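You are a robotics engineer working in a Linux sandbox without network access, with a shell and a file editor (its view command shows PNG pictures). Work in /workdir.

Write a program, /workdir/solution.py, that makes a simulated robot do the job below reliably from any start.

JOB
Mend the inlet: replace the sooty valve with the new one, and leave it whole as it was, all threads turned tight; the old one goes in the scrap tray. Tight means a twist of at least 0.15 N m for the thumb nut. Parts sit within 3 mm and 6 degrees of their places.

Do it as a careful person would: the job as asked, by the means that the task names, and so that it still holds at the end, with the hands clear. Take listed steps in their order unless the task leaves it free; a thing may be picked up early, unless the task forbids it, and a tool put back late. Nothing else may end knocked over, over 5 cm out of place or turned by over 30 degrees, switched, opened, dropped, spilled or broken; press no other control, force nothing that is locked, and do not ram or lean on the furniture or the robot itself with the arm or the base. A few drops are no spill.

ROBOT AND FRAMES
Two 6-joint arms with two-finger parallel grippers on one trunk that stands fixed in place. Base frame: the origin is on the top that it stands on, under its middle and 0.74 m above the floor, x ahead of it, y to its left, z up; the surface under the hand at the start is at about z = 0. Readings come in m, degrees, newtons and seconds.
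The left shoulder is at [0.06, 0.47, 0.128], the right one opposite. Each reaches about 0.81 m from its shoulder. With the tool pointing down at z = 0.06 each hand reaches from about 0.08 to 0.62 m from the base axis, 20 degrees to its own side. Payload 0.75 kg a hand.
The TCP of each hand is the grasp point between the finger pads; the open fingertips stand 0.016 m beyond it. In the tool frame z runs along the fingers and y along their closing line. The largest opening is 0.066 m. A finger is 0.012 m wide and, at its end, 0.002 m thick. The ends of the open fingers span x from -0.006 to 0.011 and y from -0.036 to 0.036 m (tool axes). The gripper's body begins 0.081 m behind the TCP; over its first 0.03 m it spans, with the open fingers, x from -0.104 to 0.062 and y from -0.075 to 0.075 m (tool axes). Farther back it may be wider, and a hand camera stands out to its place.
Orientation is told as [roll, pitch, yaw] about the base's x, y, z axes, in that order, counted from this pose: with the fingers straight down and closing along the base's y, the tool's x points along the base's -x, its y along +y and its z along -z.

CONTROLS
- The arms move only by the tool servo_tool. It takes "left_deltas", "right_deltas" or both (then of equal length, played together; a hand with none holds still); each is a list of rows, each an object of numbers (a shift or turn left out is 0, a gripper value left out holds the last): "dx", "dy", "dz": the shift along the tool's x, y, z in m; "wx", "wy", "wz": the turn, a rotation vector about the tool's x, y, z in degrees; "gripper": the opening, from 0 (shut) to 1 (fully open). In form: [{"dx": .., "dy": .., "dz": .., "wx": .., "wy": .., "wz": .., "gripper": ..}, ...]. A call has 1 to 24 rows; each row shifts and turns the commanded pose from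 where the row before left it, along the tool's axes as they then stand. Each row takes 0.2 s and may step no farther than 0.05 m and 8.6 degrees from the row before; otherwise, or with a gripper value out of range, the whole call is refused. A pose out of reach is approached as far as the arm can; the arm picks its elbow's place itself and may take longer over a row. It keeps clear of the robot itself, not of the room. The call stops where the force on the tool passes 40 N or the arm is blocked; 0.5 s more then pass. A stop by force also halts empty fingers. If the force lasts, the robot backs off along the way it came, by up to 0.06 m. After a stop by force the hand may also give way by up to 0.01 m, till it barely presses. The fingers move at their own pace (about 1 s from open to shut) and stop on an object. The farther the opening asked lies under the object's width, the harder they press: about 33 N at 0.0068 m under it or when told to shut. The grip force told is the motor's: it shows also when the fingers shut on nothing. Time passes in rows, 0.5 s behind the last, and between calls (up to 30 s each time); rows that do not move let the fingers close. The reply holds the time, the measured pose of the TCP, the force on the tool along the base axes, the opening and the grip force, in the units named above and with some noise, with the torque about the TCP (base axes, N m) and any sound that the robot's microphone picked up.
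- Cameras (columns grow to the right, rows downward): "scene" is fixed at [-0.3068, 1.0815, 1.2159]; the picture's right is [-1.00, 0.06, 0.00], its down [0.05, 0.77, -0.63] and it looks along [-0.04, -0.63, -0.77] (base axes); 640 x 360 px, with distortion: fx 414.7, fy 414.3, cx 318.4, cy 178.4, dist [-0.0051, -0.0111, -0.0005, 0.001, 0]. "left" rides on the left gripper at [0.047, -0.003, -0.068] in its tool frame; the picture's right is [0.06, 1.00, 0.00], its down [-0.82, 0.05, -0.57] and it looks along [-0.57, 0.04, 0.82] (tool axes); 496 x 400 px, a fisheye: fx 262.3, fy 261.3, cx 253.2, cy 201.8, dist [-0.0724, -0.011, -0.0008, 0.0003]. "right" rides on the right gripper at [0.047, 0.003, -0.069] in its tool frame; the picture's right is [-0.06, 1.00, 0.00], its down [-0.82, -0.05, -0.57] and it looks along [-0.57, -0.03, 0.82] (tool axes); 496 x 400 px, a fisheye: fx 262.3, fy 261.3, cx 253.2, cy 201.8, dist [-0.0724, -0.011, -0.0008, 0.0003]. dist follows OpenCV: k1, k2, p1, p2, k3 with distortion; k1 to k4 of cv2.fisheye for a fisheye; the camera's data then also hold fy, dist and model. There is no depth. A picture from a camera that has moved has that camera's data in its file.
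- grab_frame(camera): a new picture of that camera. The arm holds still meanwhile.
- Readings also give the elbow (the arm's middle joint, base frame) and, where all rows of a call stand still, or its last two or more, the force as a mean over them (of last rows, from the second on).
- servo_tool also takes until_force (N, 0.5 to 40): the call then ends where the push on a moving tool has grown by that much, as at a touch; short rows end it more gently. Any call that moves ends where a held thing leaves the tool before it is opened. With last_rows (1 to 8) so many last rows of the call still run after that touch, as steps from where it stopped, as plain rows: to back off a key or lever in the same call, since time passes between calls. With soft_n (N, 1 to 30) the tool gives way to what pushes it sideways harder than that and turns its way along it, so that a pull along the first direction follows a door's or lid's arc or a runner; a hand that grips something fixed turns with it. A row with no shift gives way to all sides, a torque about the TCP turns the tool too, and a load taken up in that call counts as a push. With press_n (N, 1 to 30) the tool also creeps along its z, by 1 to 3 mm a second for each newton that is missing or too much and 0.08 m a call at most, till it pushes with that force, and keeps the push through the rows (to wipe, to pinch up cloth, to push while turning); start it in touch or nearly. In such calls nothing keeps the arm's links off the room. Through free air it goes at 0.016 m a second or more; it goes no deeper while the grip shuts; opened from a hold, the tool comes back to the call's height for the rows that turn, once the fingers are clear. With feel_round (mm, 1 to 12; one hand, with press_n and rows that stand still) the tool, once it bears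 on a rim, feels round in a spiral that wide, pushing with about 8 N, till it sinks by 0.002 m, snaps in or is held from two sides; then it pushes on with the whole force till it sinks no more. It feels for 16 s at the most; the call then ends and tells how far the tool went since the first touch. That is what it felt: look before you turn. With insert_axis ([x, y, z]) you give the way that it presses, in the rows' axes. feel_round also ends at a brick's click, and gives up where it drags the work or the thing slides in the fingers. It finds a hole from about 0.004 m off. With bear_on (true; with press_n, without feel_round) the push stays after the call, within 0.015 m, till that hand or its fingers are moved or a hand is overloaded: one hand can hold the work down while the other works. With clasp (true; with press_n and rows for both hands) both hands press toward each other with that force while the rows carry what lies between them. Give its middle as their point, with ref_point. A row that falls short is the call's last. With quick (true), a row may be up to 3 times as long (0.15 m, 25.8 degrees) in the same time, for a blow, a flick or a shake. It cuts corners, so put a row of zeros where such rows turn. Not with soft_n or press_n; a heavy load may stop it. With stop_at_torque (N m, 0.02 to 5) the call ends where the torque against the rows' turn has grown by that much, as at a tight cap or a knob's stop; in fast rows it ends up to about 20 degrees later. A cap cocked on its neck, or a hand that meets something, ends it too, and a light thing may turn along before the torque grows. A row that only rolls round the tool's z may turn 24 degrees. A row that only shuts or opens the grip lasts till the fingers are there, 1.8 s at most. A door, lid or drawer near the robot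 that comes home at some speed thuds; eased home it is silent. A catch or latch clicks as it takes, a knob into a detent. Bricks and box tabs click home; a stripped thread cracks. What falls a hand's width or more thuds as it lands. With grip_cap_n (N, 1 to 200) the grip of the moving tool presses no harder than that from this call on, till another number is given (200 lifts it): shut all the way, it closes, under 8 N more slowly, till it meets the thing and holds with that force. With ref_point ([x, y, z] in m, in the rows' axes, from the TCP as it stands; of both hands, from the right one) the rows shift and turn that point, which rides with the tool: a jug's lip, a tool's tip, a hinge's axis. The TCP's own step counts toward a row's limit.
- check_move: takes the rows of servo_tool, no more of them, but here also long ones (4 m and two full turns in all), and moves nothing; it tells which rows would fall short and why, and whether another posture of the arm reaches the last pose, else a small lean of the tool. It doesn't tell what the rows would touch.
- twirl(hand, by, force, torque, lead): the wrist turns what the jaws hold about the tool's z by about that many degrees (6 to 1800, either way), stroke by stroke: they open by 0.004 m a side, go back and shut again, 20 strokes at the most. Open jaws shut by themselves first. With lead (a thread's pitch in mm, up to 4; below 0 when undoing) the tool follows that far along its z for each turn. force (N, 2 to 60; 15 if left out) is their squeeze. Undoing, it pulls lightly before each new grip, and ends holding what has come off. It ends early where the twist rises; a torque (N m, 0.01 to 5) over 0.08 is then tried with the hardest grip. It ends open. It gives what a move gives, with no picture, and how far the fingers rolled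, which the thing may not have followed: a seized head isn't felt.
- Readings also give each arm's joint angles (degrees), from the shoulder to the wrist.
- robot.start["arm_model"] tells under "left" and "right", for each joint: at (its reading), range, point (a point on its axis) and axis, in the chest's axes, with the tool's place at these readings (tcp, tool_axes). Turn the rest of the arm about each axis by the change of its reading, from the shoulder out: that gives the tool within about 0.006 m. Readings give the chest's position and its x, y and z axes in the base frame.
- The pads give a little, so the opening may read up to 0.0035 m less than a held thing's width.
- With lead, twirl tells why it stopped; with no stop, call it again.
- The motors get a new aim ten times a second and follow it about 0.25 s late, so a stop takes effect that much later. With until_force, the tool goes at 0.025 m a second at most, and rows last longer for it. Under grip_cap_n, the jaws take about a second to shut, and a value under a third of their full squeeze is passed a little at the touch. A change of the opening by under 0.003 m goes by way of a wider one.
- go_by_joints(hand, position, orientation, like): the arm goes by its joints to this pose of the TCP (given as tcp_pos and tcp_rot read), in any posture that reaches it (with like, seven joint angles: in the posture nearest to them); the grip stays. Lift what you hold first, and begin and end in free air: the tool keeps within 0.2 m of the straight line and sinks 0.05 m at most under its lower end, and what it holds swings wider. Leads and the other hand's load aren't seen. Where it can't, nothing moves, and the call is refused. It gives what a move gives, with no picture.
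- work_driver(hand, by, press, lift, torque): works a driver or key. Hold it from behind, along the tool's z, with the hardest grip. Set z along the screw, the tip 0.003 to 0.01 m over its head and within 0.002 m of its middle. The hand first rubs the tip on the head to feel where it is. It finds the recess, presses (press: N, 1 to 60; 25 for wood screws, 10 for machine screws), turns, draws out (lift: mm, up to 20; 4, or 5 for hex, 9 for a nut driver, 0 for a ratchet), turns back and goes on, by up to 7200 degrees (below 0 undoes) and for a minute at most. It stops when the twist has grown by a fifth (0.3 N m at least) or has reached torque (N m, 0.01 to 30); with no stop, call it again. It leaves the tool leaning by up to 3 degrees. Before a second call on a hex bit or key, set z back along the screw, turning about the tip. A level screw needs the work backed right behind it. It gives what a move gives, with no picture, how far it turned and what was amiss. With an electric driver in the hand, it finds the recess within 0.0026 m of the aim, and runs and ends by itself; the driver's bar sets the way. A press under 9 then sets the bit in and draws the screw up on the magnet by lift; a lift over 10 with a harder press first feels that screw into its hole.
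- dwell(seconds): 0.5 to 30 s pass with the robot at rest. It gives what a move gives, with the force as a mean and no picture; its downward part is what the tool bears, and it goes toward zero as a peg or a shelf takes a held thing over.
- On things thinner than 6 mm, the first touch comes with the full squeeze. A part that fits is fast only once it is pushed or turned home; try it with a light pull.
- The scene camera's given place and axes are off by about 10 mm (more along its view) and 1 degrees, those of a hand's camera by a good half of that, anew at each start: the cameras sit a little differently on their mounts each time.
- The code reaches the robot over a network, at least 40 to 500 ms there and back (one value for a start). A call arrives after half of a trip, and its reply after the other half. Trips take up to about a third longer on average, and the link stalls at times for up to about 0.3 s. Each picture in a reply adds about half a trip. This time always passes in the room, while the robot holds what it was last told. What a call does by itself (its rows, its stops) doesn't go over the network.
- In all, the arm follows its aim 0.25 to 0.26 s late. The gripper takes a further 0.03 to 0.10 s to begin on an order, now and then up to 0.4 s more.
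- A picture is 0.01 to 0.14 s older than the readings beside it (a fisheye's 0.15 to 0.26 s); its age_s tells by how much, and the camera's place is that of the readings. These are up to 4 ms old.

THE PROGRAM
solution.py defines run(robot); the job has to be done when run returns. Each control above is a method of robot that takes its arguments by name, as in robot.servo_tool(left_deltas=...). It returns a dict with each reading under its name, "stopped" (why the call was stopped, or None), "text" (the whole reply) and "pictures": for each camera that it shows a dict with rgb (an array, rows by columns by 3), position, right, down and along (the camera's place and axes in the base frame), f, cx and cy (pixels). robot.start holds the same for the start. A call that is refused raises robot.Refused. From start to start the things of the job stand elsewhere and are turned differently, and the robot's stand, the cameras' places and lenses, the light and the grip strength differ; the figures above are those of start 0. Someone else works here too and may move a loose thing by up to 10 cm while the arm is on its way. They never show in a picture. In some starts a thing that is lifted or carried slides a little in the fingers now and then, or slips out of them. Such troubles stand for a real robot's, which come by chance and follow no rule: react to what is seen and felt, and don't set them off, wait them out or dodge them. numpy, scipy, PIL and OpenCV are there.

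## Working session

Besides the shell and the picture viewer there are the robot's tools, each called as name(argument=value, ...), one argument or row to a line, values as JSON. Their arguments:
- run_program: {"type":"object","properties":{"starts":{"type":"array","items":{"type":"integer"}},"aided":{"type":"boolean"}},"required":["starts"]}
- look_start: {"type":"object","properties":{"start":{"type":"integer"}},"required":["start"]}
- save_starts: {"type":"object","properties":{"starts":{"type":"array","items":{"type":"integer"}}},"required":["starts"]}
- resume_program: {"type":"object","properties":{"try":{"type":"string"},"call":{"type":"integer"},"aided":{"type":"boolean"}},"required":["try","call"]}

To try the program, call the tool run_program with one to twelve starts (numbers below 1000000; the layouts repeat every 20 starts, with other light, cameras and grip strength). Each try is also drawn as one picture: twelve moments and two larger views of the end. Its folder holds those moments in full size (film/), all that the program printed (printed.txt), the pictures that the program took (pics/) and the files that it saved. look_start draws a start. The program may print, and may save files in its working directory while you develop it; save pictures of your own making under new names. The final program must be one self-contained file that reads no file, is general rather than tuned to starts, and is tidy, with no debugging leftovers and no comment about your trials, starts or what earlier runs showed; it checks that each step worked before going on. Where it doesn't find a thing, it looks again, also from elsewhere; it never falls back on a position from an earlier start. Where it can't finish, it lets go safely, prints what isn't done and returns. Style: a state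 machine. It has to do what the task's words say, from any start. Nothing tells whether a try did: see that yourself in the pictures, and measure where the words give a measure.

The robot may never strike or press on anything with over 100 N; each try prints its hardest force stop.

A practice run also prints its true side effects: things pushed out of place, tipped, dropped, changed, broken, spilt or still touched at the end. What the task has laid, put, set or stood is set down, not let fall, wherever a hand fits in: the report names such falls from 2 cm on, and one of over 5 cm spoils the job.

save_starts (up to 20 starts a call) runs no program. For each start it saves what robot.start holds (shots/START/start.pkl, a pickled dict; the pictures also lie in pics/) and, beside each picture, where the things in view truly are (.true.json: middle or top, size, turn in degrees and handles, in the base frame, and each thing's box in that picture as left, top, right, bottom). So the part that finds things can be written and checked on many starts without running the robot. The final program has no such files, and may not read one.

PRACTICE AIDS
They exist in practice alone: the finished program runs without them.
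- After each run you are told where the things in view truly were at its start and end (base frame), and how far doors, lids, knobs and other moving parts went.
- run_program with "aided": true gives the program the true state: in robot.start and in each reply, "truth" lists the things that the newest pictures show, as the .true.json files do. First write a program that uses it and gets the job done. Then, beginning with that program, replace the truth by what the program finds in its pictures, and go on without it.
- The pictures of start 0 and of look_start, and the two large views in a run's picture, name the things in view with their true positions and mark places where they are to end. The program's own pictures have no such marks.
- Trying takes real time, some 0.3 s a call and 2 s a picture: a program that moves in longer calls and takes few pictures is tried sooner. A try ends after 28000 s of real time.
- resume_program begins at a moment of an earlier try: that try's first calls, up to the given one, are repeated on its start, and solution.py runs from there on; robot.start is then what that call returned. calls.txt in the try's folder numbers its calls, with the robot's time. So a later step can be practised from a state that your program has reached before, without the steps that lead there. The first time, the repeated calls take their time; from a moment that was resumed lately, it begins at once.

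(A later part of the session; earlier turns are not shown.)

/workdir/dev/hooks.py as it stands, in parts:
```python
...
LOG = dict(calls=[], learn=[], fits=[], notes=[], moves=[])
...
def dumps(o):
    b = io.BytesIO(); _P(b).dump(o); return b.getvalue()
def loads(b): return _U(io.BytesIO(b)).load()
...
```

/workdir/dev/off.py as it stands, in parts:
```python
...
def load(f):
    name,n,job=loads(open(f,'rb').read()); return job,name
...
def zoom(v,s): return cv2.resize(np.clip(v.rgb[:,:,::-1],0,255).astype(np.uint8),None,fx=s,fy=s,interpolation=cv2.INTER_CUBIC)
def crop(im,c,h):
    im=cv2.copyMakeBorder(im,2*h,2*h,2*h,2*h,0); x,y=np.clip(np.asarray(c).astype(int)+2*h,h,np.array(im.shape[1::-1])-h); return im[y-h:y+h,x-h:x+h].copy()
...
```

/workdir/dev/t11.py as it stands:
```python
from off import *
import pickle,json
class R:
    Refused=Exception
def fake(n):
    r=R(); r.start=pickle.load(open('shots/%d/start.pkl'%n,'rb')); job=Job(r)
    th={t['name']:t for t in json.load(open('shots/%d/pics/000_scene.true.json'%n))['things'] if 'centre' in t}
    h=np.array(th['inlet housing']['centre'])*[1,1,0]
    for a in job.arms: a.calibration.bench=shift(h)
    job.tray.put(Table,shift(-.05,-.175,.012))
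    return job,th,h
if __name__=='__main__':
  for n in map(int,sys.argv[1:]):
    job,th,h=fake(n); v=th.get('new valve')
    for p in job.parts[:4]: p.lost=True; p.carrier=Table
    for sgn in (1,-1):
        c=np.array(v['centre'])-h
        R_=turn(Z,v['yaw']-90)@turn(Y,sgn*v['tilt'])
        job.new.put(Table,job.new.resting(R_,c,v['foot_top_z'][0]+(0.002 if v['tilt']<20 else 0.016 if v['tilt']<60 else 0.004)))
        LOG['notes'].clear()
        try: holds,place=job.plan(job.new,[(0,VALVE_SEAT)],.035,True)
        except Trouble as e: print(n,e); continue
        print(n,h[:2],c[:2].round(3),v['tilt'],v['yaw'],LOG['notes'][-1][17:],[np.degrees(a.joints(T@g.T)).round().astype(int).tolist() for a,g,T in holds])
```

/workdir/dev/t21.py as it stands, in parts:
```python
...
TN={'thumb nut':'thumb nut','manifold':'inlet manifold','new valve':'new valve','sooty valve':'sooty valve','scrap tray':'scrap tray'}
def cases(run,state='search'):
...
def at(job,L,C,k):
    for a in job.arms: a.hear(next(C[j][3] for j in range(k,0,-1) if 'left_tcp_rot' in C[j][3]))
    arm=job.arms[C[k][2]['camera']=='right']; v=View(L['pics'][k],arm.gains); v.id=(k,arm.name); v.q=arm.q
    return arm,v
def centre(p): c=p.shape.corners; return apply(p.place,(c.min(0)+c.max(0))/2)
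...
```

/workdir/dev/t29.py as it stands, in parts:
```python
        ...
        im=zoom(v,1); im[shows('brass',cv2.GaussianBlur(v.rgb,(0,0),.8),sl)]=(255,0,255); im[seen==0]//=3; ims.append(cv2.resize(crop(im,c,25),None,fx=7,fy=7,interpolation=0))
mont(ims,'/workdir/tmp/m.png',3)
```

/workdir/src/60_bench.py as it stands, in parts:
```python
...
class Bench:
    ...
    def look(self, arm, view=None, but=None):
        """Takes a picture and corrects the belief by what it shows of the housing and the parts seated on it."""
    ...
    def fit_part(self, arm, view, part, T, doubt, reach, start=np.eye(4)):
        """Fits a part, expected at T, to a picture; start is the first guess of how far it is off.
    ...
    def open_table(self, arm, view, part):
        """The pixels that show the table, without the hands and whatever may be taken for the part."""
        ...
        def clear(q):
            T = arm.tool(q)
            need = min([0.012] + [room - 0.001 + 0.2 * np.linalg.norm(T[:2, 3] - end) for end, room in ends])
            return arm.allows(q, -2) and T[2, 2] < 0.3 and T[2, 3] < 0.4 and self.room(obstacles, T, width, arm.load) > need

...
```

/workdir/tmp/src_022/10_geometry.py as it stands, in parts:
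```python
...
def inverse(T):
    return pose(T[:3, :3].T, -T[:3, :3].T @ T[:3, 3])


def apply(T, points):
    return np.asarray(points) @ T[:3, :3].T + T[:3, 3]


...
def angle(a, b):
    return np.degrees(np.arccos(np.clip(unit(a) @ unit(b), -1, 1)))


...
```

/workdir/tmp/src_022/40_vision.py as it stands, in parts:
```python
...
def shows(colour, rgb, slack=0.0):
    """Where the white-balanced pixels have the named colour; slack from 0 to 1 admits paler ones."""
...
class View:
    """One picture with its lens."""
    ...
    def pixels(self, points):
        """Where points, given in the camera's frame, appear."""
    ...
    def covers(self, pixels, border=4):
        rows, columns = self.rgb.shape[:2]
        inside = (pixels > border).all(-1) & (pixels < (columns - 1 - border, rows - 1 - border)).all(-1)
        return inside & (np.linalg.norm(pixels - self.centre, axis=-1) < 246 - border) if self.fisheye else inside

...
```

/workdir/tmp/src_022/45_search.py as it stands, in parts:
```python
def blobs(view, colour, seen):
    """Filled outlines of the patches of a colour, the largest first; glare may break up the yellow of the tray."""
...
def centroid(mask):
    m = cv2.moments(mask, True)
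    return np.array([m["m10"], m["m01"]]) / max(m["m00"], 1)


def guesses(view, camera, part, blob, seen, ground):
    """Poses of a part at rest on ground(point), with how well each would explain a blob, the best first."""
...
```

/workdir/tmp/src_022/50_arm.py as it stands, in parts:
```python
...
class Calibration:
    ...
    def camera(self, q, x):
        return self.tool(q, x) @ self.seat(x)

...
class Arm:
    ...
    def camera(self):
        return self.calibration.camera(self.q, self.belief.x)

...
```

```bash
cd /workdir; cat src/50_arm.py; cat build.py; cat dev/t21.py; cat dev/hooks.py
```

```text
# ------------------------------------------------------------------ the arms

UPPER_ARM, FOREARM, HAND_LENGTH, ELBOW_SET = 0.30594, 0.3, 0.2, np.radians(11.31)
JOINT_LOW, JOINT_HIGH = np.radians([[-170, -100, 24, -170, 8, -170], [170, 67, 170, 170, 123, 170]])
FRICTION_BAND = np.radians([0.12, 0.62, 0.25, 0.15, 0.2, 0.15])
FULL_OPENING = 0.066


def about(axis, a):
    c, s = np.cos(a), np.sin(a)
    return np.array([[c, -s, 0], [s, c, 0], [0, 0, 1]] if axis is Z else [[c, 0, s], [0, 1, 0], [-s, 0, c]])


class Linkage:
    """Waist, shoulder, elbow and a three-axis wrist, in the base frame."""

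    def __init__(self, shoulder):
        self.shoulder = shoulder

    def elbow(self, q):
        return self.shoulder + UPPER_ARM * about(Z, q[0]) @ about(Y, q[1] + ELBOW_SET)[:, 2]

    def links(self, q):
        """The tool's pose, the elbow, the wrist and the joints' axes."""
        waist = about(Z, q[0])
        forearm = waist @ about(Y, q[1] + q[2])
        rolled = forearm @ about(Z, q[3])
        R = rolled @ about(Y, q[4]) @ about(Z, q[5])
        elbow = self.elbow(q)
        wrist = elbow + FOREARM * forearm[:, 2]
        axes = np.array([Z, waist[:, 1], waist[:, 1], forearm[:, 2], rolled[:, 1], R[:, 2]])
        return pose(R, wrist + HAND_LENGTH * R[:, 2]), elbow, wrist, axes

    def tool(self, q):
        return self.links(q)[0]

    def weights(self, q):
        """Roughly the moments of the arm's weight at its joints, in N m."""
        T, elbow, wrist, axes = self.links(q)
        places, loads = np.array([elbow, wrist, apply(T, -0.11 * Z)]), np.array([9.0, 6.0, 8.0])
        pivots = [self.shoulder, self.shoulder, elbow, wrist, wrist, wrist]
        borne = loads * (np.arange(3) >= np.array([0, 0, 1, 2, 2, 2])[:, None])
        return (axes * np.cross(borne @ places - borne.sum(1)[:, None] * pivots, -Z)).sum(1)

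    def joints(self, T):
        """The joint angles for a tool pose; out of reach, the arm points at it."""
        x, y, z = T[:3, 3] - HAND_LENGTH * T[:3, 2] - self.shoulder
        span = x * x + y * y + z * z
        bend = np.arccos(np.clip((span - UPPER_ARM ** 2 - FOREARM ** 2) / (2 * UPPER_ARM * FOREARM), -1, 1))
        upper = np.arctan2(np.hypot(x, y), z) - np.arctan2(FOREARM * np.sin(bend), UPPER_ARM + FOREARM * np.cos(bend))
        M = (about(Z, np.arctan2(y, x)) @ about(Y, upper + bend)).T @ T[:3, :3]
        return np.array([np.arctan2(y, x), upper - ELBOW_SET, bend + ELBOW_SET, np.arctan2(M[1, 2], M[0, 2]),
                         np.arccos(np.clip(M[2, 2], -1, 1)), np.arctan2(M[2, 1], -M[2, 0])])


class Belief:
    """A Kalman filter over all that the pictures tell of the arms and the housing."""

    def __init__(self):
        self.x, self.cov = np.zeros(0), np.zeros((0, 0))

    def add(self, deviations):
        """New states, which start at zero; gives their slice."""
        self.x, self.cov = np.r_[self.x, np.zeros(len(deviations))], block_diag(self.cov, np.diag(deviations) ** 2)
        return slice(len(self.x) - len(deviations), len(self.x))

    def loosen(self, states, deviations):
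        self.cov[states, states] += np.diag(deviations) ** 2

    def slope(self, function):
        back = inverse(function(self.x))
        return np.array([six(back @ function(self.x + 1e-5 * e)) for e in np.eye(len(self.x))]).T / 1e-5

    def doubt(self, function):
        """The covariance of the pose that function(state) predicts."""
        H = self.slope(function)
        return H @ self.cov @ H.T

    def learn(self, function, fit, floor):
        """Takes in a fit of the pose that function(state) predicts."""
        before = self.x
        for _ in range(3):
            H = self.slope(function)
            info, pull = fit.evidence(function(self.x), floor)
            cov = np.linalg.solve(np.eye(len(H.T)) + self.cov @ H.T @ info @ H, self.cov)
            self.x = before + cov @ H.T @ (pull + info @ H @ (self.x - before))
        self.cov = (cov + cov.T) / 2


class Housing:
    """The housing stands loose on the board, so that it may slide and turn."""

    def __init__(self, belief):
        self.belief, self.slide = belief, belief.add(np.zeros(3))

    def at(self, x):
        return nudge(np.insert(x[self.slide], 2, np.zeros(3)))

    @property
    def pose(self):
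        return self.at(self.belief.x)

    def unsettle(self, metres):
        self.belief.loosen(self.slide, [metres, metres, 9 * metres])


class Calibration:
    """Where hand and camera truly are on the bench for given joint readings.

    Its states: the bench's pose, the joints' offsets, their give under the arm's weight, the camera's seat.
    """

    def __init__(self, belief, linkage, side):
        self.belief, self.linkage, self.bench = belief, linkage, np.eye(4)
        axes = np.array([[0.0595 * side, 0.998, 0], [-0.817, 0.049 * side, -0.5745], [-0.5742, 0.034 * side, 0.818]])
        self.mount = pose(Rotation.from_matrix(axes.T).as_matrix(), (0.047, -0.003 * side, -0.069))
        self.stand = belief.add(np.r_[0.02, 0.02, 0.003, np.radians([0.2, 0.2, 4])])
        self.offsets = belief.add(np.radians([0.7, 0.7, 0.7, 1, 1, 1]))
        self.give = belief.add(np.radians([0, 0.15, 0.3, 1.5, 1.5, 0]))
        self.askew = belief.add(np.r_[0.003, 0.003, 0.006, np.radians([0.4, 0.4, 0.4])])

    def bent(self, q, x):
        return x[self.offsets] + x[self.give] * self.linkage.weights(q)

    def base(self, x):
        """The robot's base frame on the bench."""
        return inverse(self.bench @ nudge(x[self.stand]))

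    def tool(self, q, x):
        return self.base(x) @ self.linkage.tool(q + self.bent(q, x))

    def seat(self, x):
        """The camera's pose in the tool frame."""
        return self.mount @ nudge(x[self.askew])

    def camera(self, q, x):
        return self.tool(q, x) @ self.seat(x)

    def joints(self, T, x):
        """The readings at which the tool truly has the pose T."""
        q = true = self.linkage.joints(inverse(self.base(x)) @ T)
        for _ in range(2):
            q = true - self.bent(q, x)
        return q

    def loosen(self, travel):
        """What the model leaves out grows with the way that the joints have gone."""
        self.belief.loosen(self.offsets, np.sqrt(np.minimum(abs(travel), 1.0)) * np.radians(0.3))


class Arm:
    """One arm, moved to true poses on the bench.

    Friction holds each joint within a band round its aim, so the aim leads the joint by half that band.
    """

    def __init__(self, robot, name, belief):
        self.robot, self.name, self.side, self.belief = robot, name, 1 if name == "left" else -1, belief
        self.linkage = Linkage(np.add(robot.start["arm_model"][name]["point"][1], robot.start["chest position"]))
        self.calibration = Calibration(belief, self.linkage, self.side)
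        self.gains, self.load = 1.0, None
        self.q = self.readings(robot.start)
        self.hear(robot.start)
        self.aim = self.q.copy()

    def readings(self, reply):
        R = Rotation.from_euler("xyz", reply[self.name + "_tcp_rot"], degrees=True).as_matrix() @ DOWN
        return self.linkage.joints(pose(R, reply[self.name + "_tcp_pos"]))

    def hear(self, reply):
        before, self.q = self.q, self.readings(reply)
        self.calibration.loosen(self.q - before)
        self.width, self.squeeze = reply[self.name + "_grip_width"], reply[self.name + "_grasp_force"]
        self.stopped, self.twist = reply["stopped"], reply[self.name + "_moment"][2]
        return reply

    @property
    def pose(self):
        return self.tool(self.q)

    @property
    def camera(self):
        return self.calibration.camera(self.q, self.belief.x)

    @property
    def base(self):
        return self.calibration.base(self.belief.x)

    def tool(self, q):
        return self.calibration.tool(q, self.belief.x)

    def joints(self, T):
        return self.calibration.joints(T, self.belief.x)

    def rough_joints(self, T):
        """The same for planning, without the arm's give."""
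        return self.linkage.joints(inverse(self.base) @ T) - self.belief.x[self.calibration.offsets]

    def allows(self, q, margin=0.0):
        """Whether a posture keeps the joints within their ranges, by a margin in degrees, and the elbow off the wall."""
        return ((np.minimum(q - JOINT_LOW, JOINT_HIGH - q) > np.radians(margin)).all()
                and apply(self.base, self.linkage.elbow(q))[1] > WALL + 0.078 + 0.004 * margin)

    def servo(self, rows, **options):
        for i in range(0, len(rows), 24):
            self.hear(self.robot.servo_tool(**{self.name + "_deltas": rows[i:i + 24]}, **options))
            if self.stopped:
                self.aim = self.q
                return False
        return True

    def rows_to(self, aim):
        rows, before = [], self.linkage.tool(self.aim)
        for T in between(before, self.linkage.tool(aim), 0.048, 8.3):
            x, before = six(inverse(before) @ T), T
            rows.append(dict(zip(("dx", "dy", "dz", "wx", "wy", "wz"), np.r_[x[:3], np.degrees(x[3:])].tolist())))
        self.aim = aim
        return rows

    def follow(self, path, touching=False, opening=None):
        """Takes the joints along a path of readings; False if the arm was stopped."""
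        start, at, rows, lead = self.q, self.q, [], np.zeros(6)
        for q in path:
            going = abs(q - at) > np.radians(0.04)
            lead, at = np.where(going, np.sign(q - at), lead), np.where(going, q, at)
            rows += self.rows_to(at + lead * FRICTION_BAND)
        rows += [{}] + self.rows_to(at)
        if opening is not None:
            rows[0]["gripper"] = min(opening / FULL_OPENING, 1.0)
        if not self.servo(rows):
            return False
        if not touching:
            trust = 0.8 if abs(at - start).max() > np.radians(8) else 0.45
            self.aim = self.aim + trust * abs(lead) * (self.q - self.aim)
        return True

    def line(self, goal, step=0.02, start=None):
        """Readings along the straight way to goal, slower toward its end."""
        start = self.pose if start is None else start
        way = between(start, goal, step, 250 * step)
        way[-1:] = between(([start] + way)[-2], goal, step / 2.5, 100 * step)
        return [self.joints(T) for T in way]

    def swing(self, first, last):
        """Readings along the way that the joints go evenly, slower toward both ends."""
        n = int(max(distance(self.linkage.tool(first), self.linkage.tool(last))[0] / 0.025, np.degrees(abs(last - first).max()) / 5)) + 2
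        return [first + (last - first) * (1 - np.cos(np.pi * k / n)) / 2 for k in range(1, n + 1)]

    def settle(self, goal, within=0.0008, point=np.zeros(3), tries=4):
        """Creeps up on goal until a point of the tool lies over its place."""
        for _ in range(tries):
            miss = apply(self.pose, point) - apply(goal, point)
            if np.linalg.norm(miss * (1, 1, 0.5)) < within and distance(self.pose, goal)[1] < 0.7:
                return
            self.follow(self.line(goal, 0.01))

    def roll(self, to, step=22, **options):
        """Turns the last joint alone to an angle in degrees."""
        by = to - np.degrees(self.aim[5])
        n = int(np.ceil(abs(by) / step))
        self.aim = np.r_[self.aim[:5], np.radians(to)]
        return self.servo([{"wz": by / n} for _ in range(n)] + [{}, {}], **options)

    def grip(self, opening, force=200):
        return self.servo([{"gripper": min(opening / FULL_OPENING, 1.0)}, {}, {}], grip_cap_n=force)

    def picture(self):
        return View(self.robot.grab_frame(camera=self.name)["pictures"][self.name], self.gains)

    def measure_mount(self, view):
        """Finds the camera's seat, and its white balance, from the fingers that it sees."""
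        def fingers(x):
            return inverse(self.calibration.seat(x))
        prior, doubt = fingers(self.belief.x), self.belief.doubt(fingers) * 4
        fit = max((Fit(view, finger_lines(self.width), prior, doubt, 30, shift(0, 0, z) @ prior)
                   for z in (0, -0.006, 0.006, -0.012, 0.012)), key=lambda fit: fit.score)
        if fit.good < 50:
            return False
        self.belief.learn(fingers, fit, spread(0.0002, 0.1))
        mask = sum(silhouette(view, FINGER.lumps[:1], fit.T @ F) for F in finger_poses(self.width))
        black = view.rgb[(cv2.erode(mask, np.ones((9, 9))) > 0) & view.covers(view.grid()) & (view.rgb.sum(-1) < 220)].mean(0)
        self.gains = self.gains * black.mean() / black
        return True
"""python3 build.py [--final] [dev files...] [--state pkl]  -> solution.py"""
import sys,glob,base64,zlib
args=sys.argv[1:]
final='--final' in args
state=None
if '--state' in args:
    i=args.index('--state'); state=args[i+1]; del args[i:i+2]
files=sorted(glob.glob('/workdir/src/*.py'))
if not final: files+=['/workdir/dev/hooks.py']+args
txt='\n\n'.join(open(f).read().rstrip('\n')+'\n' for f in files)
if state: txt+='\nSTATE=%r\n'%base64.b64encode(zlib.compress(open(state,'rb').read())).decode()
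compile(txt,'solution.py','exec')
open('/workdir/solution.py','w').write(txt)
print(len(txt.splitlines()),'lines')
"""replay the search pictures: python3 dev/t21.py RUN.. """
from off import *
import copy,re
def upgrade(job):
    fresh=Job.__new__(Job)
    class R: start=pickle.load(open('/workdir/shots/0/start.pkl','rb'))
    Job.__init__(fresh,R)
    for p,q in zip(job.parts,fresh.parts):
        for k,v in vars(q).items():
            if not hasattr(p,k) or k in('doubt','lying','flips'): setattr(p,k,v)
    for k,v in vars(fresh).items():
        if not hasattr(job,k): setattr(job,k,v)
    return job
TN={'thumb nut':'thumb nut','manifold':'inlet manifold','new valve':'new valve','sooty valve':'sooty valve','scrap tray':'scrap tray'}
def cases(run,state='search'):
    d='/workdir/runs/'+run; L=runlog(run); C={c[0]:c for c in L['calls']}
    h=next(np.array(t['centre'])*(1,1,0) for c in L['calls'] for t in c[3].get('truth',[]) if t['name']=='inlet housing')
    for f in sorted(glob.glob(d+'/state_*.pkl')):
        n=int(f[-7:-4])
        if '%d == %s'%(n,state) not in L['notes']: continue
        job,name=load(f)
        if name!=state: continue
        k=min((k for k in L['pics'] if k>n),default=None)
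        if k is None: continue
        yield n,k,upgrade(job),L,C,h
def at(job,L,C,k):
    for a in job.arms: a.hear(next(C[j][3] for j in range(k,0,-1) if 'left_tcp_rot' in C[j][3]))
    arm=job.arms[C[k][2]['camera']=='right']; v=View(L['pics'][k],arm.gains); v.id=(k,arm.name); v.q=arm.q
    return arm,v
def centre(p): c=p.shape.corners; return apply(p.place,(c.min(0)+c.max(0))/2)
if __name__=='__main__':
  for run in sys.argv[1:]:
    out=[]
    for n,k,job,L,C,h in cases(run):
        part=next(p for p in job.parts if p.lost); arm,v=at(job,L,C,k); job.look(arm,v)
        tr=[(np.array(t['centre'])-h,t['tilt']) for t in C[k][3]['truth'] if t['name']==TN[part.name] and 'centre' in t]
        if part in job.nuts: tr=[t for t in tr if all(np.linalg.norm(t[0]-centre(o))>.02 for o in job.nuts if o is not part)]
        t0=time.process_time(); v.hints=[]
        ok=job.find_on_housing(arm,v,part) or job.locate(arm,v,part,plainly=arm.pose[2,3]>.2)
        hs=''.join('+' if tr and np.linalg.norm(p-tr[0][0])<.03 else '-' for p in v.hints)
        if ok: e=np.linalg.norm(centre(part)-tr[0][0])*1000 if tr else 999; r='%s%.0f/%.0f'%('' if e<12 else 'WRONG',e,angle(part.place[:3,2],Z)-(tr[0][1] if tr else 0))
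        else: r=('miss' if tr else '.')+hs
        out.append('%d%s%s:%s'%(k,part.name[:2],'c' if arm.pose[2,3]<.2 else '',r))
        for x in LOG.values(): x.clear()
    print(run,' '.join(out),flush=True)
import pickle, traceback, time, base64, zlib
np.set_printoptions(linewidth=200, suppress=True, precision=4)
LOG = dict(calls=[], learn=[], fits=[], notes=[], moves=[])
STATE = None
def mm(x): return np.r_[x[:3]*1e3, np.degrees(x[3:])].round(1) + 0
def note(*a):
    LOG['notes'].append('%d ' % Spy.n + ' '.join(' '.join(str(x) for x in a).split()).replace('[ ', '[').replace(' ]', ']'))
class Spy:
    n = 0
    def __init__(s, robot): s.r = robot; s.start = robot.start; s.Refused = robot.Refused
    def __getattr__(s, name):
        f = getattr(s.r, name)
        def call(**k):
            Spy.n += 1
            o = f(**k)
            c = {a: b for a, b in o.items() if a != 'pictures'}
            if 'pictures' in o: c['pictures'] = {h: {a: b for a, b in p.items() if a != 'rgb'} for h, p in o['pictures'].items()}
            LOG['calls'].append((Spy.n, name, k, c))
            return o
        return call
_pic = Arm.picture
def picture(s):
    v = _pic(s); v.id = (Spy.n, s.name); v.q = s.q.copy(); v.width = s.width; return v
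Arm.picture = picture
_learn = Belief.learn
def learn(s, function, fit, floor):
    pred = function(s.x)
    _learn(s, function, fit, floor)
    LOG['learn'].append(dict(n=Spy.n, what=function.__name__, id=getattr(fit.view, 'id', None), q=getattr(fit.view, 'q', None), T=fit.T, info=fit.info, pull=fit.pull, pred=pred, post=function(s.x), x=s.x.copy(), good=fit.good, sought=fit.sought))
Belief.learn = learn
_fit = Fit.__init__
def fit_init(s, view, lines, prior, *a, **k):
    _fit(s, view, lines, prior, *a, **k); s.view = view
    LOG['fits'].append(dict(id=getattr(view, 'id', None), prior=prior, T=s.T, good=s.good, sought=s.sought, score=s.score, px=view.pixels(apply(s.T, s.points)).astype(np.float32), misses=s.misses.astype(np.float32),
                            all=np.vstack([np.zeros((0, 2))]+[view.pixels(apply(s.T, l[0])) for l in lines(inverse(s.T)[:3, 3])]).astype(np.float32)))
Fit.__init__ = fit_init
_follow = Arm.follow
def follow(s, path, *a, **k):
    q0, t0 = s.q.copy(), s.pose
    r = _follow(s, path, *a, **k)
    LOG['moves'].append(dict(n=Spy.n, arm=s.name, q0=q0, goal=path[-1], q=s.q.copy(), miss=gap(s.pose, s.tool(path[-1])), way=gap(s.tool(path[-1]), t0), stopped=s.stopped, k=k))
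    return r
Arm.follow = follow
def _wrap(name):
    f = getattr(Job, name)
    def g(s):
        note('==', name)
        robot = s.robot
        for a in s.arms + [s]: a.robot = None
        open('state_%03d.pkl' % Spy.n, 'wb').write(dumps((name, Spy.n, s)))
        for a in s.arms + [s]: a.robot = robot
        return f(s)
    setattr(Job, name, g)
import io
class _P(pickle.Pickler):
    def persistent_id(s, o):
        return _NAMES.get(id(o))
class _U(pickle.Unpickler):
    def persistent_load(s, n): return eval(n)
_NAMES = {id(v): k for k, v in list(globals().items()) if isinstance(v, Shape) or (isinstance(v, type) and v.__module__ == Job.__module__) or k.endswith('_GRASPS')}
for _k in [k for k in _NAMES.values() if k.endswith('_GRASPS')]:
    for _i, _g in enumerate(globals()[_k]): _NAMES[id(_g)] = '%s[%d]' % (_k, _i)
def dumps(o):
    b = io.BytesIO(); _P(b).dump(o); return b.getvalue()
def loads(b): return _U(io.BytesIO(b)).load()
for _n in [n for n, f in vars(Job).items() if callable(f) and f.__code__.co_argcount == 1 and not n.startswith('_') and n != 'choose']: _wrap(_n)
_look = Bench.look
def look(s, arm, view=None, but=None):
    t0, h0, n = arm.pose, s.housing.pose, len(LOG['fits']); v = _look(s, arm, view, but)
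    note('look', arm.name[0], ' '.join('%d/%d' % (f['good'], f['sought']) for f in LOG['fits'][n:]), 'corr', mm(gap(arm.pose, t0)), 'slid', mm(gap(s.housing.pose, h0))[[0, 1, 5]], 'at', (1000 * arm.pose[:3, 3]).round().astype(int)); return v
Bench.look = look
_fp = Bench.fit_part
def fit_part(s, arm, view, part, T, *a, **k):
    f = _fp(s, arm, view, part, T, *a, **k)
    LOG['fits'][-1].update(part=part.name, gains=arm.gains, sound=f.sound, pipe=((abs(f.misses) < 1) & (f.points[:, 2] > .012)).sum())
    if f.sound or not (a[2:] or part.lost): note('  fit', part.name, '%d/%d' % (f.good, f.sought), 'moved', mm(gap(f.place, T)), 'tilt %.0f' % angle(f.place[:3, 2], Z))
    return f
Bench.fit_part = fit_part
_detour = Bench.detour
def detour(s, arm, goal, clear):
    t = time.process_time(); p = _detour(s, arm, goal, clear)
    note('detour', arm.name, p and len(p), 'top', p and round(max(arm.tool(q)[2, 3] for q in p), 2), np.degrees(arm.q).round(), np.degrees(arm.joints(goal)).round(), 'cpu %.1f' % (time.process_time() - t)); return p
Bench.detour = detour
_plan = Planner.plan
def plan(s, part, *a):
    t = time.process_time(); way = _plan(s, part, *a)
    if not way: note('plan', part.name, 'none at', mm(six(part.place)), 'cpu %.1f' % (time.process_time() - t)); return way
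    holds, place = way
    note('plan', part.name, *['%s g%d %s' % (arm.name, part.grasps.index(g), (1000 * T[:3, 3]).round()) for arm, g, T in holds], 'to', (1000 * place[:3, 3]).round(), 'cpu %.1f' % (time.process_time() - t)); return way
Planner.plan = plan
def resume(robot):
    name, Spy.n, job = loads(zlib.decompress(base64.b64decode(STATE)))
    for a in job.arms + [job]: a.robot = robot
    return job, name
def main(robot):
    if not STATE: return _run(robot)
    job, state = resume(robot)
    job.run(state)
_run = globals().get('run')
def run(robot):
    t = time.process_time()
    try: main(Spy(robot))
    except Exception: print(traceback.format_exc()[-1500:])
    pickle.dump(LOG, open('log.pkl', 'wb'))
    open('notes.txt', 'w').write('\n'.join(LOG['notes']) + '\n')
    print('calls', Spy.n, 'pics', sum(c[1] == 'grab_frame' for c in LOG['calls']), 'cpu %.0f' % (time.process_time() - t))
```

```bash
cd /workdir; cat dev/off.py; cat dev/t32.py | head -50; cat dev/t26.py; cat dev/chaos.py; ls runs | tail -60 | tr '\n' ' '
```

```text
"""offline: from off import *; job,name=load('runs/007_start0/state_013.pkl')"""
import glob,sys,os
sys.path.insert(0,'/workdir/dev')
for _f in sorted(glob.glob('/workdir/src/*.py'))+['/workdir/dev/hooks.py']: exec(compile(open(_f).read(),_f,'exec'))
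from mont import mont
def load(f):
    name,n,job=loads(open(f,'rb').read()); return job,name
def runlog(run):
    d=sorted(glob.glob('/workdir/runs/%s*'%run))[0]; L=pickle.load(open(d+'/log.pkl','rb'))
    num=lambda f:int(os.path.basename(f).split('_')[0])
    fs=[f for f in sorted(glob.glob(d+'/pics/*.png'),key=num) if num(f)>0]
    cs=[c for c in L['calls'] if c[1]=='grab_frame']; L['pics']={}
    for f,c in zip(fs[-len(cs):],cs):
        p=dict(list(c[3]['pictures'].values())[0]); p['rgb']=cv2.imread(f)[:,:,::-1].copy(); L['pics'][c[0]]=p
    return L
def drawfit(v,fits,s=2,lines=None):
    im=cv2.resize(np.clip(v.rgb[:,:,::-1],0,255).astype(np.uint8),None,fx=s,fy=s,interpolation=cv2.INTER_CUBIC)
    for f in fits:
        if lines:
            for l in lines(inverse(f.T)[:3,3]):
                for a in v.pixels(apply(f.T,l[0])): cv2.circle(im,tuple(((a+.5)*s-.5).round().astype(int)),1,(255,0,255),-1)
        for a,e in zip(v.pixels(apply(f.T,f.points)),f.misses):
            cv2.circle(im,tuple(((a+.5)*s-.5).round().astype(int)),1,(0,255,0) if abs(e)<.7 else (0,255,255) if e>0 else (0,0,255),-1)
    return im
def wire(im,v,T,pts,s,col=(255,0,255),closed=True):
    pts=np.asarray(pts,float)
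    if closed: pts=np.vstack([pts,pts[:1]])
    q=np.vstack([np.linspace(a,b,8) for a,b in zip(pts,pts[1:])])
    cv2.polylines(im,[(((v.pixels(apply(T,q))+.5)*s-.5)*8).round().astype(np.int32)],False,col,1,cv2.LINE_AA,shift=3)
def zoom(v,s): return cv2.resize(np.clip(v.rgb[:,:,::-1],0,255).astype(np.uint8),None,fx=s,fy=s,interpolation=cv2.INTER_CUBIC)
def crop(im,c,h):
    im=cv2.copyMakeBorder(im,2*h,2*h,2*h,2*h,0); x,y=np.clip(np.asarray(c).astype(int)+2*h,h,np.array(im.shape[1::-1])-h); return im[y-h:y+h,x-h:x+h].copy()
def benchfit(L,n): return [f for f in L['fits'] if f['id'] and f['id'][0]==n][0]['T']
"""colour of known patches in the survey pictures"""
from t21 import *
rows=[]
for d in sorted(glob.glob('/workdir/runs/02[123]_*')):
    run=os.path.basename(d); L=runlog(run); C={c[0]:c for c in L['calls']}
    job,_=load(sorted(glob.glob(d+'/state_*.pkl'))[2]); 
    for k in sorted(L['pics'])[:4:2]:
        arm,v=at(job,L,C,k); back=inverse(arm.camera); eye=arm.camera[:3,3]
        def patch(P,own=None):
            P=np.array(P,float); ok=v.covers(v.pixels(apply(back,P)))
            for shape,T in [(HOUSING,np.eye(4)),(POSTS,np.eye(4)),(SCRAP_TRAY,shift(-.05,-.175,.012))]+job.blockers(arm,[own]): ok&=~shape.hides(apply(inverse(T),eye),apply(inverse(T),P),.003*(own is None))
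            c=v.colours(v.pixels(apply(back,P[ok]))[None])[0] if ok.sum()>3 else np.full((1,3),np.nan)
            return np.median(c,0)
        g=lambda xs,ys,z:[(x,y,z) for x in xs for y in ys]
        wood=patch(g(np.arange(-.11,.11,.01),np.arange(-.1,.14,.01),.012)); blue=patch(g(np.arange(-.055,.056,.005),np.arange(-.065,.066,.005),.0235))
        mat=patch(g(np.arange(-.2,-.14,.01),np.arange(-.25,.25,.01),0))
        nut=np.nanmean([patch(apply(n.offset,np.c_[ring(.007),np.full(24,.0365)]),n) for n in job.nuts],0)
        rows.append(np.r_[wood,blue,mat,nut,arm.gains]); f=lambda c:c/(c.sum()+15)
        w,b,m,n=map(f,(wood,blue,mat,nut))
        if run[:3]=='023': print(run[-2:],arm.name[0],'wood %.3f %.3f blue %.3f %.3f mat %.3f %.3f nut %.3f %.3f'%(w[0]-w[2],w[0]-w[1],b[2]-b[0],b[2]-b[1],m[1]-m[0],m[1]-m[2],n[0]-n[2],n[1]-n[2]),'sum',round(wood.sum()),arm.gains.round(2))
A=np.array(rows); np.save('/workdir/tmp/col.npy',A)
F=np.stack([A[:,3*i:3*i+3]/(A[:,3*i:3*i+3].sum(1,keepdims=True)+15) for i in range(4)],1)
V=np.c_[F[:,0,0]-F[:,0,2],F[:,1,2]-F[:,1,0],F[:,2,1]-F[:,2,0],F[:,3,0]-F[:,3,2]]; V=V[~np.isnan(V).any(1)]
print(len(V),V.mean(0),V.std(0),V.min(0),V.max(0)); print(np.corrcoef(V.T).round(2))
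"""find_on_housing on recorded pictures: present / absent"""
from t21 import *
for run in sys.argv[1:]:
    out=[]
    for state,who in [('lift_manifold','manifold'),('scrap_old','manifold'),('survey','manifold'),]:
      for i,(n,k,job,L,C,h) in enumerate(cases(run,state)):
        if i>(state=='survey'): break
        if state=='survey': 
            if i==0: continue
            k=sorted(x for x in L['pics'] if x>n)[2]
        arm,v=at(job,L,C,k); job.look(arm,v)
        part=job.nuts[0] if who=='nut' else getattr(job,who)
        if state=='tighten': part=next(p for p in job.nuts if job.seated(p) and p not in job.tight)
        was=job.seated(part); part.lose()
        if not job.seats(part): continue
        m=len(LOG['fits']); ok=job.find_on_housing(arm,v,part); F=max(LOG['fits'][m:],key=lambda f:f['score'])
        out.append('%s%s%s:%s%d/%d'%('' if ok==was==job.seated(part) else '!!',who[:3],'+' if was else '-','' if ok==job.seated(part) else 'hang',F['good'],F['sought'])+' p%d'%F['pipe'])
        for x in LOG.values(): x.clear()
    print(run[-2:],' '.join(out),flush=True)
CH = dict(rng=None, due=None, drops=0, dropped=set(), now=0)
_hear = Arm.hear
def hear(s, reply):
    CH['now'] = reply['time']
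    return _hear(s, reply)
Arm.hear = hear
_hold = Hands.hold
def hold(s, arm, part, grasp):
    if CH['rng'] is None: CH['rng'] = np.random.default_rng(int(s.robot.start['pictures']['scene']['rgb'].astype(np.int64).sum()))
    rng, key = CH['rng'], s.parts.index(part)
    CH['due'] = None
    if key not in CH['dropped'] and CH['drops'] < 2 and rng.random() < (0.36 if s.laid else 0.14):
        CH['due'] = CH['now'] + rng.uniform(2, 23)
    return _hold(s, arm, part, grasp)
Hands.hold = hold
_move = Bench.move
def move(s, arm, path, **k):
    part = arm.load
    if part and part.carrier is arm and CH['due'] and not k.get('touching') and CH['now'] + 0.2 * len(path) + 1 > CH['due'] and arm.squeeze > 3:
        n = int(np.clip((CH['due'] - CH['now']) / 0.2, 1, len(path)))
        CH['due'] = None; CH['drops'] += 1; CH['dropped'].add(s.parts.index(part))
        _move(s, arm, path[:n], **k)
        note('DROP', part.name, (1000 * part.middle).round())
        arm.grip(arm.width + 0.014); arm.grip(0, 35)
        raise Trouble('dropped the ' + part.name)
    return _move(s, arm, path, **k)
Bench.move = move
008_start0 009_start0 010_start0 011_start0 012_start1 012_start2 012_start3 013_start0 013_start1 013_start2 013_start3 013_start4 013_start5 015_start6 016_start6 017_start10 017_start11 017_start12 017_start7 017_start8 017_start9 018_start9 019_start10 020_start10 021_start13 021_start14 021_start15 021_start16 021_start17 021_start18 021_start19 021_start20 021_start22 021_start23 021_start26 021_start30 022_start41 022_start42 022_start43 022_start44 022_start45 022_start46 022_start47 022_start48 022_start49 022_start50 022_start51 022_start52 023_start53 023_start54 023_start55 023_start56 023_start57 023_start58 023_start59 023_start60 023_start61 023_start62 023_start63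 023_start64 
```

```bash
cd /workdir; cat dev/mock.py; cd dev; time python3 t21.py 023_start55
```

```text
"""kinematic mock: python3 dev/mock.py layouts N.. | drop PART seed count"""
from off import *
import off,pickle,json,time
from t11 import fake
class V: anchored=True; shows_load=True; hints=[]
WAY=[0]
def follow(s,path,touching=False,opening=None):
    for q in path:
        if s.load: WAY[0]+=np.linalg.norm((s.tool(q)-s.pose)[:3,3])
        s.q=np.array(q)
    s.aim=s.q.copy()
    if opening is not None: s.width=opening
    return True
def grip(s,o,f=0): s.width=o; s.squeeze=0; return True
def roll(s,to,*a,**k): s.q=np.r_[s.q[:5],np.radians(to)]; s.aim=s.q.copy(); return True
Arm.follow,Arm.grip,Arm.roll=follow,grip,roll
Bench.look=lambda s,arm,view=None,but=None:V()
Bench.locate=lambda s,a,v,p:True
Bench.measure_play=lambda s,a,p:None
Bench.measure_hold=lambda s,a,v:True
class F: sound=True
def fp(s,a,v,p,T,*x): f=F(); f.place=T; return f
Bench.fit_part=fp
def foh(s,a,v,p): p.put(s.housing,p.place); return True
Bench.find_on_housing=foh
def close(s,arm,part,g): arm.width=g.width-.0005; s.hold(arm,part,g)
Hands.close=close
def td(s,arm,goal,b): arm.follow(arm.line(goal)); return True
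Hands.touch_down=td
def take_off(s,nut):
    [(arm,g,_)],place=s.approach(nut,s.parking(nut),.02); arm.roll(-SWING)
    nut.put(arm,raised(s.on_stud(arm,nut,g),.0)); close(s,arm,nut,g); s.lift(arm,.027); s.set_down(arm,place)
def run_down(s,nut):
    [(arm,g,_)],_=s.approach(nut,[(0,nut.place)],0); nut.offset=raised(nut.offset,-s.height(nut)); s.withdraw(arm,.03); return True
Fitter.take_off,Fitter.run_down=take_off,run_down
Fitter.turn_on=lambda s,a:a.roll(SWING)
Fitter.comes_off=lambda *a:False
off.dumps=lambda o:b''
os.makedirs('/tmp/mock',exist_ok=True)
def layout(n,sgn=1):
    os.chdir('/workdir'); job,th,h=fake(n); os.chdir('/tmp/mock'); v=th['new valve']; c=np.array(v['centre'])-h
    job.new.put(Table,job.new.resting(turn(Z,v['yaw']-90)@turn(Y,sgn*v['tilt']),c,v['foot_top_z'][0]+(0.002 if v['tilt']<20 else 0.016 if v['tilt']<60 else 0.004)))
    for a in job.arms: a.follow([a.joints(job.home(a))])
    return job
def go(job,stop=lambda s:False):
    out=[]; LOG['notes'].clear()
    while True:
        st=job.choose()
        if st=='inspect' or stop(st): return out
        WAY[0]=0; t=time.process_time()
        try:
            try: getattr(job,st)()
            except Awkward as e:
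                job.errands.append(e.args); st='REARR'
                if len(job.errands)>6: raise Trouble('too many rearrangements')
                job.rearrange()
                for p in job.parts:
                    if p.lost: p.put(Table,raised(p.place,-min(c[2]-job.ground(c) for c in apply(p.place,p.shape.corners))))
        except Awkward: return out+['%s FAIL awkward'%st]
        except Trouble as e: return out+['%s FAIL %s'%(st,e)]
        if st!='tighten': out.append('%s %.2f'%(st[:9],WAY[0]))
if __name__=='__main__' and sys.argv[1]=='layouts':
    for n in map(int,sys.argv[2:]):
        job=layout(n,1 if n<100 else -1); t=time.process_time(); o=go(job)
        print(n,job.arms[0].base[:2,3].round(2),' '.join(x.split(' ',1)[1] for x in o),'|',' '.join(x.split(' to ')[1].split(' cpu')[0] for x in LOG['notes'] if ' plan ' in x and ' to ' in x)[:48].replace('.',''),'%.0fs'%(time.process_time()-t),flush=True)
def stable(part,com):
    h=ConvexHull(part.shape.corners); eq=np.unique(h.equations.round(3),axis=0); out=[]
    # roll from random directions down to a local minimum of the centre's height
    rng=np.random.default_rng(0); P=part.shape.corners-com
    from scipy.optimize import minimize
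    for _ in range(150):
        d=unit(rng.normal(size=3))
        for s in np.geomspace(.1,.002,400):
            c=unit(d+s*rng.normal(size=(12,3))); hh=(P@c.T).max(0)
            if hh.min()<(P@d).max(): d=c[hh.argmin()]
        for o in out:
            if angle(o[0],d)<6: o[1]+=1; break
        else: out.append([d,1])
    return sorted(out,key=lambda o:-o[1])
COM=dict(nut=(0,0,.0225),manifold=(-.008,0,.011),new=(0,0,0),old=(0,0,0))
def scenario(kind,rng,lies):
    n=int(rng.integers(20)); job=layout(n); H=job.housing
    for p in job.nuts+[job.manifold]:
        c,T=min(job.parking(p),key=lambda o:o[0]+rng.random()*.5); p.put(Table,T)
    if kind!='old': job.old.put(Table,job.tray.place@job.old.resting(np.eye(4),(0,0),TRAY_FLOOR)); job.laid=True
    if kind in('nut','manifold'): job.new.put(H,VALVE_SEAT)
    if kind=='nut':
        job.manifold.put(H,MANIFOLD_SEAT)
        if rng.random()<.5: job.nuts[1].put(H,NUT_SEATS[rng.integers(2)]); job.tight.append(job.nuts[1])
    part=job.nuts[0] if kind=='nut' else getattr(job,kind)
    w=np.array([l[1] for l in lies],float)
    while True:
        d=lies[rng.choice(len(lies),p=w/w.sum())][0]
        if kind=='nut': d=np.array([np.hypot(*d[:2]),0,d[2]])
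        p=np.r_[rng.uniform(-.22,.15),rng.uniform(-.33,.33 if kind!='old' else .1),0]
        T=part.resting(turn(Z,rng.uniform(0,360))@aligning(d,-Z),p,job.ground(p)); part.put(Table,T)
        pts=apply(T,part.skin)
        if min(s.clearance(apply(b,pts)) for s,b in job.obstacles(job.arms[0],[part]))>-.0005 and pts[:,0].max()<.16 and not(kind=='old' and job.in_tray(p)): return n,job,part,p,d
if __name__=='__main__' and sys.argv[1]=='drop':
    kind=sys.argv[2]; job=layout(0); lies=stable(job.nuts[0] if kind=='nut' else getattr(job,kind),np.array(COM[kind]))
    if kind!='nut': print([(l[0].round(2).tolist(),l[1]) for l in lies])
    ok=hand=rear=0
    for seed in range(int(sys.argv[3]),int(sys.argv[4])):
        n,job,part,p,d=scenario(kind,np.random.default_rng(seed),lies); k=[0]
        want=dict(nut='start_nut',manifold='fit_manifold',new='fit_valve',old='scrap_old')[kind]
        o=go(job,lambda st:job.seated(part) or (kind=='old' and job.in_tray(part.middle)))
        plans=[x for x in LOG['notes'] if ' plan ' in x]
        for x in LOG['notes']:
            if ' detour ' in x: print('   ',seed,x[:130])
        if 'FAIL' in o[-1]: print(seed,'L%d'%n,(p[:2]*1000).round(),'down',d.round(2),'z->',part.place[:3,2].round(1),o[-1][:70],flush=True)
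        else: ok+=1; rear+=len(job.errands); hand+=any('left' in x and 'right' in x for x in plans)
    print(kind,'ok',ok,'handovers',hand,'rearrangements',rear)
023_start55 13sc:8/1 16ne:3/0 215ne:3/-1 298th:miss+ 300thc:2/-6 343th:miss+ 346th:miss 348th:miss 351th:miss 353th:miss 357th:miss 361th:miss+ 363th:miss 366th:miss 370th:miss 375th:miss 380th:miss 385th:miss 389th:miss 392th:miss 396th:miss 401th:miss 403th:miss 406th:miss+ 409th:miss 413th:miss 418th:miss 423th:miss+ 428th:miss 433th:miss 437th:miss 440th:miss 444th:miss 449th:miss 454th:miss
real	3m10.826s
user	3m23.729s
sys	0m2.262s
```

```bash
cd /workdir/dev; cat > t33.py <<'EOF'
"""search pictures of nuts: crops at the true place, with masks"""
from t21 import *
tiles=[]
for run in sys.argv[1:]:
    for n,k,job,L,C,h in cases(run):
        part=next(p for p in job.parts if p.lost)
        if part not in job.nuts: continue
        arm,v=at(job,L,C,k); job.look(arm,v)
        tr=[(np.array(t['centre'])-h,t['tilt']) for t in C[k][3]['truth'] if t['name']==TN[part.name] and 'centre' in t]
        tr=[t for t in tr if all(np.linalg.norm(t[0]-centre(o))>.02 for o in job.nuts if o is not part)]
        if not tr: continue
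        px=v.pixels(apply(inverse(arm.camera),tr[0][0]))
        if not v.covers(px): continue
        seen=job.open_table(arm,v,part)
        pickle.dump((run,k,dumps((job,job.arms.index(arm),job.parts.index(part))),L['pics'][k],tr[0]),open('/workdir/tmp/nutcase_%s_%d.pkl'%(run,k),'wb'))
        for x in LOG.values(): x.clear()
EOF
ls ../runs/02[123]*/notes.txt | while read f; do grep -q "found thumb nut" $f && echo $f | cut -d/ -f3; done > ../tmp/nutruns.txt; cat ../tmp/nutruns.txt | tr '\n' ' '; time (cat ../tmp/nutruns.txt | OMP_NUM_THREADS=1 xargs -P2 -n1 python3 t33.py); ls ../tmp/nutcase* | wc -l
```

```text
021_start13 021_start14 021_start15 021_start16 021_start20 021_start22 021_start26 022_start41 022_start43 022_start44 023_start55 023_start59 023_start61 023_start62 023_start63 023_start64 101
real	2m59.574s
user	5m29.974s
sys	0m8.639s
```

```bash
cd /workdir/dev; cat > t34.py <<'EOF'
from t21 import *
def nutcases(pat='*'):
    for f in sorted(glob.glob('/workdir/tmp/nutcase_%s.pkl'%pat)):
        run,k,b,pic,tr=pickle.load(open(f,'rb')); job,ai,pi=loads(b); arm,part=job.arms[ai],job.parts[pi]
        v=View(pic,arm.gains); v.id=(k,arm.name); v.q=arm.q
        yield run,k,job,arm,part,v,tr
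if __name__=='__main__':
    tiles=[]
    for run,k,job,arm,part,v,tr in nutcases(sys.argv[1]):
        px=v.pixels(apply(inverse(arm.camera),tr[0])); seen=job.open_table(arm,v,part)
        im=zoom(v,3); b=cv2.GaussianBlur(v.rgb,(0,0),.8)
        im[cv2.resize(seen,None,fx=3,fy=3,interpolation=cv2.INTER_NEAREST)==0]//=2
        for sl,col in ((0,(0,255,0)),(2.5,(255,0,255))):
            m=cv2.resize((shows('brass',b,sl)&seen).astype(np.uint8),None,fx=3,fy=3,interpolation=cv2.INTER_NEAREST)
            cv2.drawContours(im,cv2.findContours(m,cv2.RETR_LIST,cv2.CHAIN_APPROX_SIMPLE)[0],-1,col,1)
        t=crop(im,px*3,90); cv2.putText(t,'%s %d'%(run[-2:],k),(2,12),0,.45,(255,255,255),1); tiles.append(t)
    n=8; tiles+=[tiles[0]*0]*(-len(tiles)%n)
    cv2.imwrite('/workdir/tmp/m.png',np.vstack([np.hstack(tiles[i:i+n]) for i in range(0,len(tiles),n)]))
EOF
python3 t34.py '023_start55*'
```

```text
(no output)
```

View /workdir/tmp/m.png

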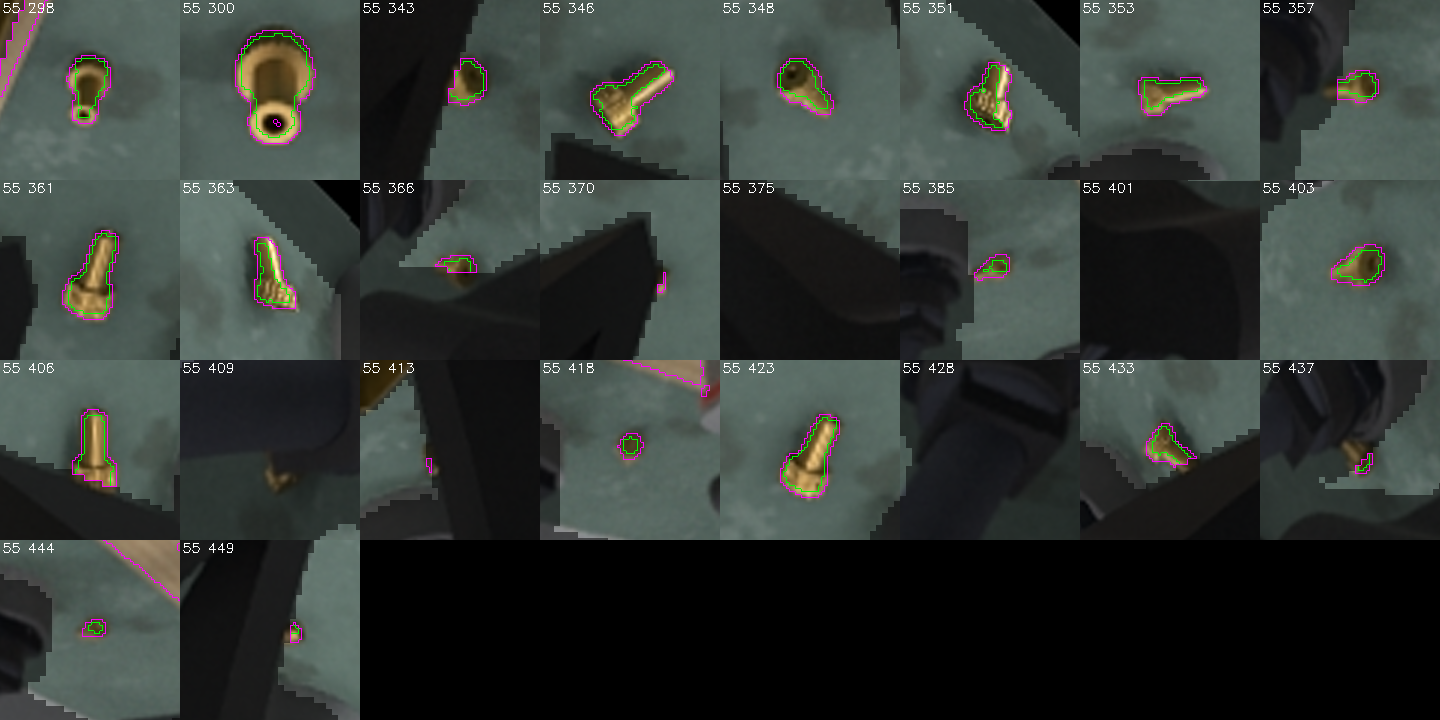

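```bash
cd /workdir/dev; cat > t35.py <<'EOF'
from t34 import *
for run,k,job,arm,part,v,tr in nutcases(sys.argv[1]):
    px=v.pixels(apply(inverse(arm.camera),tr[0])); seen=job.open_table(arm,v,part)
    bs=blobs(v,'brass',seen); hit=[i for i,b in enumerate(bs) if np.linalg.norm(centroid(b)-px)<15]
    if not hit: continue
    b=bs[hit[0]]; g=guesses(v,arm.camera,part,b,seen,job.ground)[:6]
    F=[job.fit_part(arm,v,part,T,part.doubt*4,10) for o,T in g]
    print(run[-2:],k,'blob',hit[0],b.sum(),' '.join('%.2f/%d:%d/%d'%(o,angle(T[:3,2],Z),f.good,f.sought) for (o,T),f in zip(g,F)),'dist %.0f'%(1000*np.linalg.norm(arm.camera[:3,3]-tr[0])))
EOF
python3 t35.py '023_start55*'
```

```text
55 298 blob 0 157 0.57/78:16/19 0.53/179:16/18 0.53/179:15/18 0.53/78:0/0 0.52/78:13/19 0.49/0:13/19 dist 391
55 300 blob 0 567 0.69/179:22/29 0.69/179:25/30 0.64/78:27/32 0.62/0:14/40 0.62/0:16/41 0.60/78:25/32 dist 214
55 343 blob 0 105 0.57/78:9/22 0.57/78:6/14 0.56/78:9/22 0.54/78:9/22 0.54/78:7/22 0.53/78:10/21 dist 395
55 346 blob 0 204 0.50/78:25/26 0.50/78:25/27 0.46/78:9/18 0.45/78:22/25 0.43/0:6/22 0.43/0:5/22 dist 332
55 348 blob 0 144 0.50/78:18/20 0.49/78:16/21 0.46/78:19/20 0.45/0:6/19 0.45/0:7/20 0.43/179:13/20 dist 399
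55 351 blob 0 122 0.42/78:15/23 0.41/78:20/22 0.41/78:21/22 0.41/78:10/23 0.40/78:11/24 0.38/78:14/25 dist 369
55 353 blob 0 102 0.43/78:21/21 0.41/78:20/20 0.38/78:19/21 0.38/78:15/20 0.38/78:12/20 0.38/78:9/18 dist 434
55 361 blob 0 255 0.65/78:23/25 0.63/0:15/22 0.63/0:14/22 0.63/78:14/19 0.57/179:10/22 0.57/179:9/22 dist 344
55 363 blob 0 118 0.46/78:17/23 0.44/78:16/23 0.43/78:17/22 0.42/78:17/24 0.38/78:12/23 0.38/78:14/24 dist 382
55 403 blob 0 101 0.45/78:17/17 0.44/78:18/18 0.41/78:12/17 0.40/78:13/19 0.40/179:11/19 0.40/179:0/0 dist 414
55 406 blob 0 182 0.64/78:0/0 0.64/78:0/0 0.59/78:13/16 0.55/78:11/22 0.54/78:2/3 0.53/78:5/10 dist 358
55 423 blob 0 226 0.62/78:21/25 0.60/78:20/24 0.57/0:0/0 0.57/0:0/0 0.56/78:19/23 0.53/78:12/20 dist 361
55 433 blob 0 80 0.49/78:13/14 0.48/78:11/13 0.46/78:4/6 0.45/78:15/19 0.43/78:9/19 0.43/78:8/19 dist 460
```

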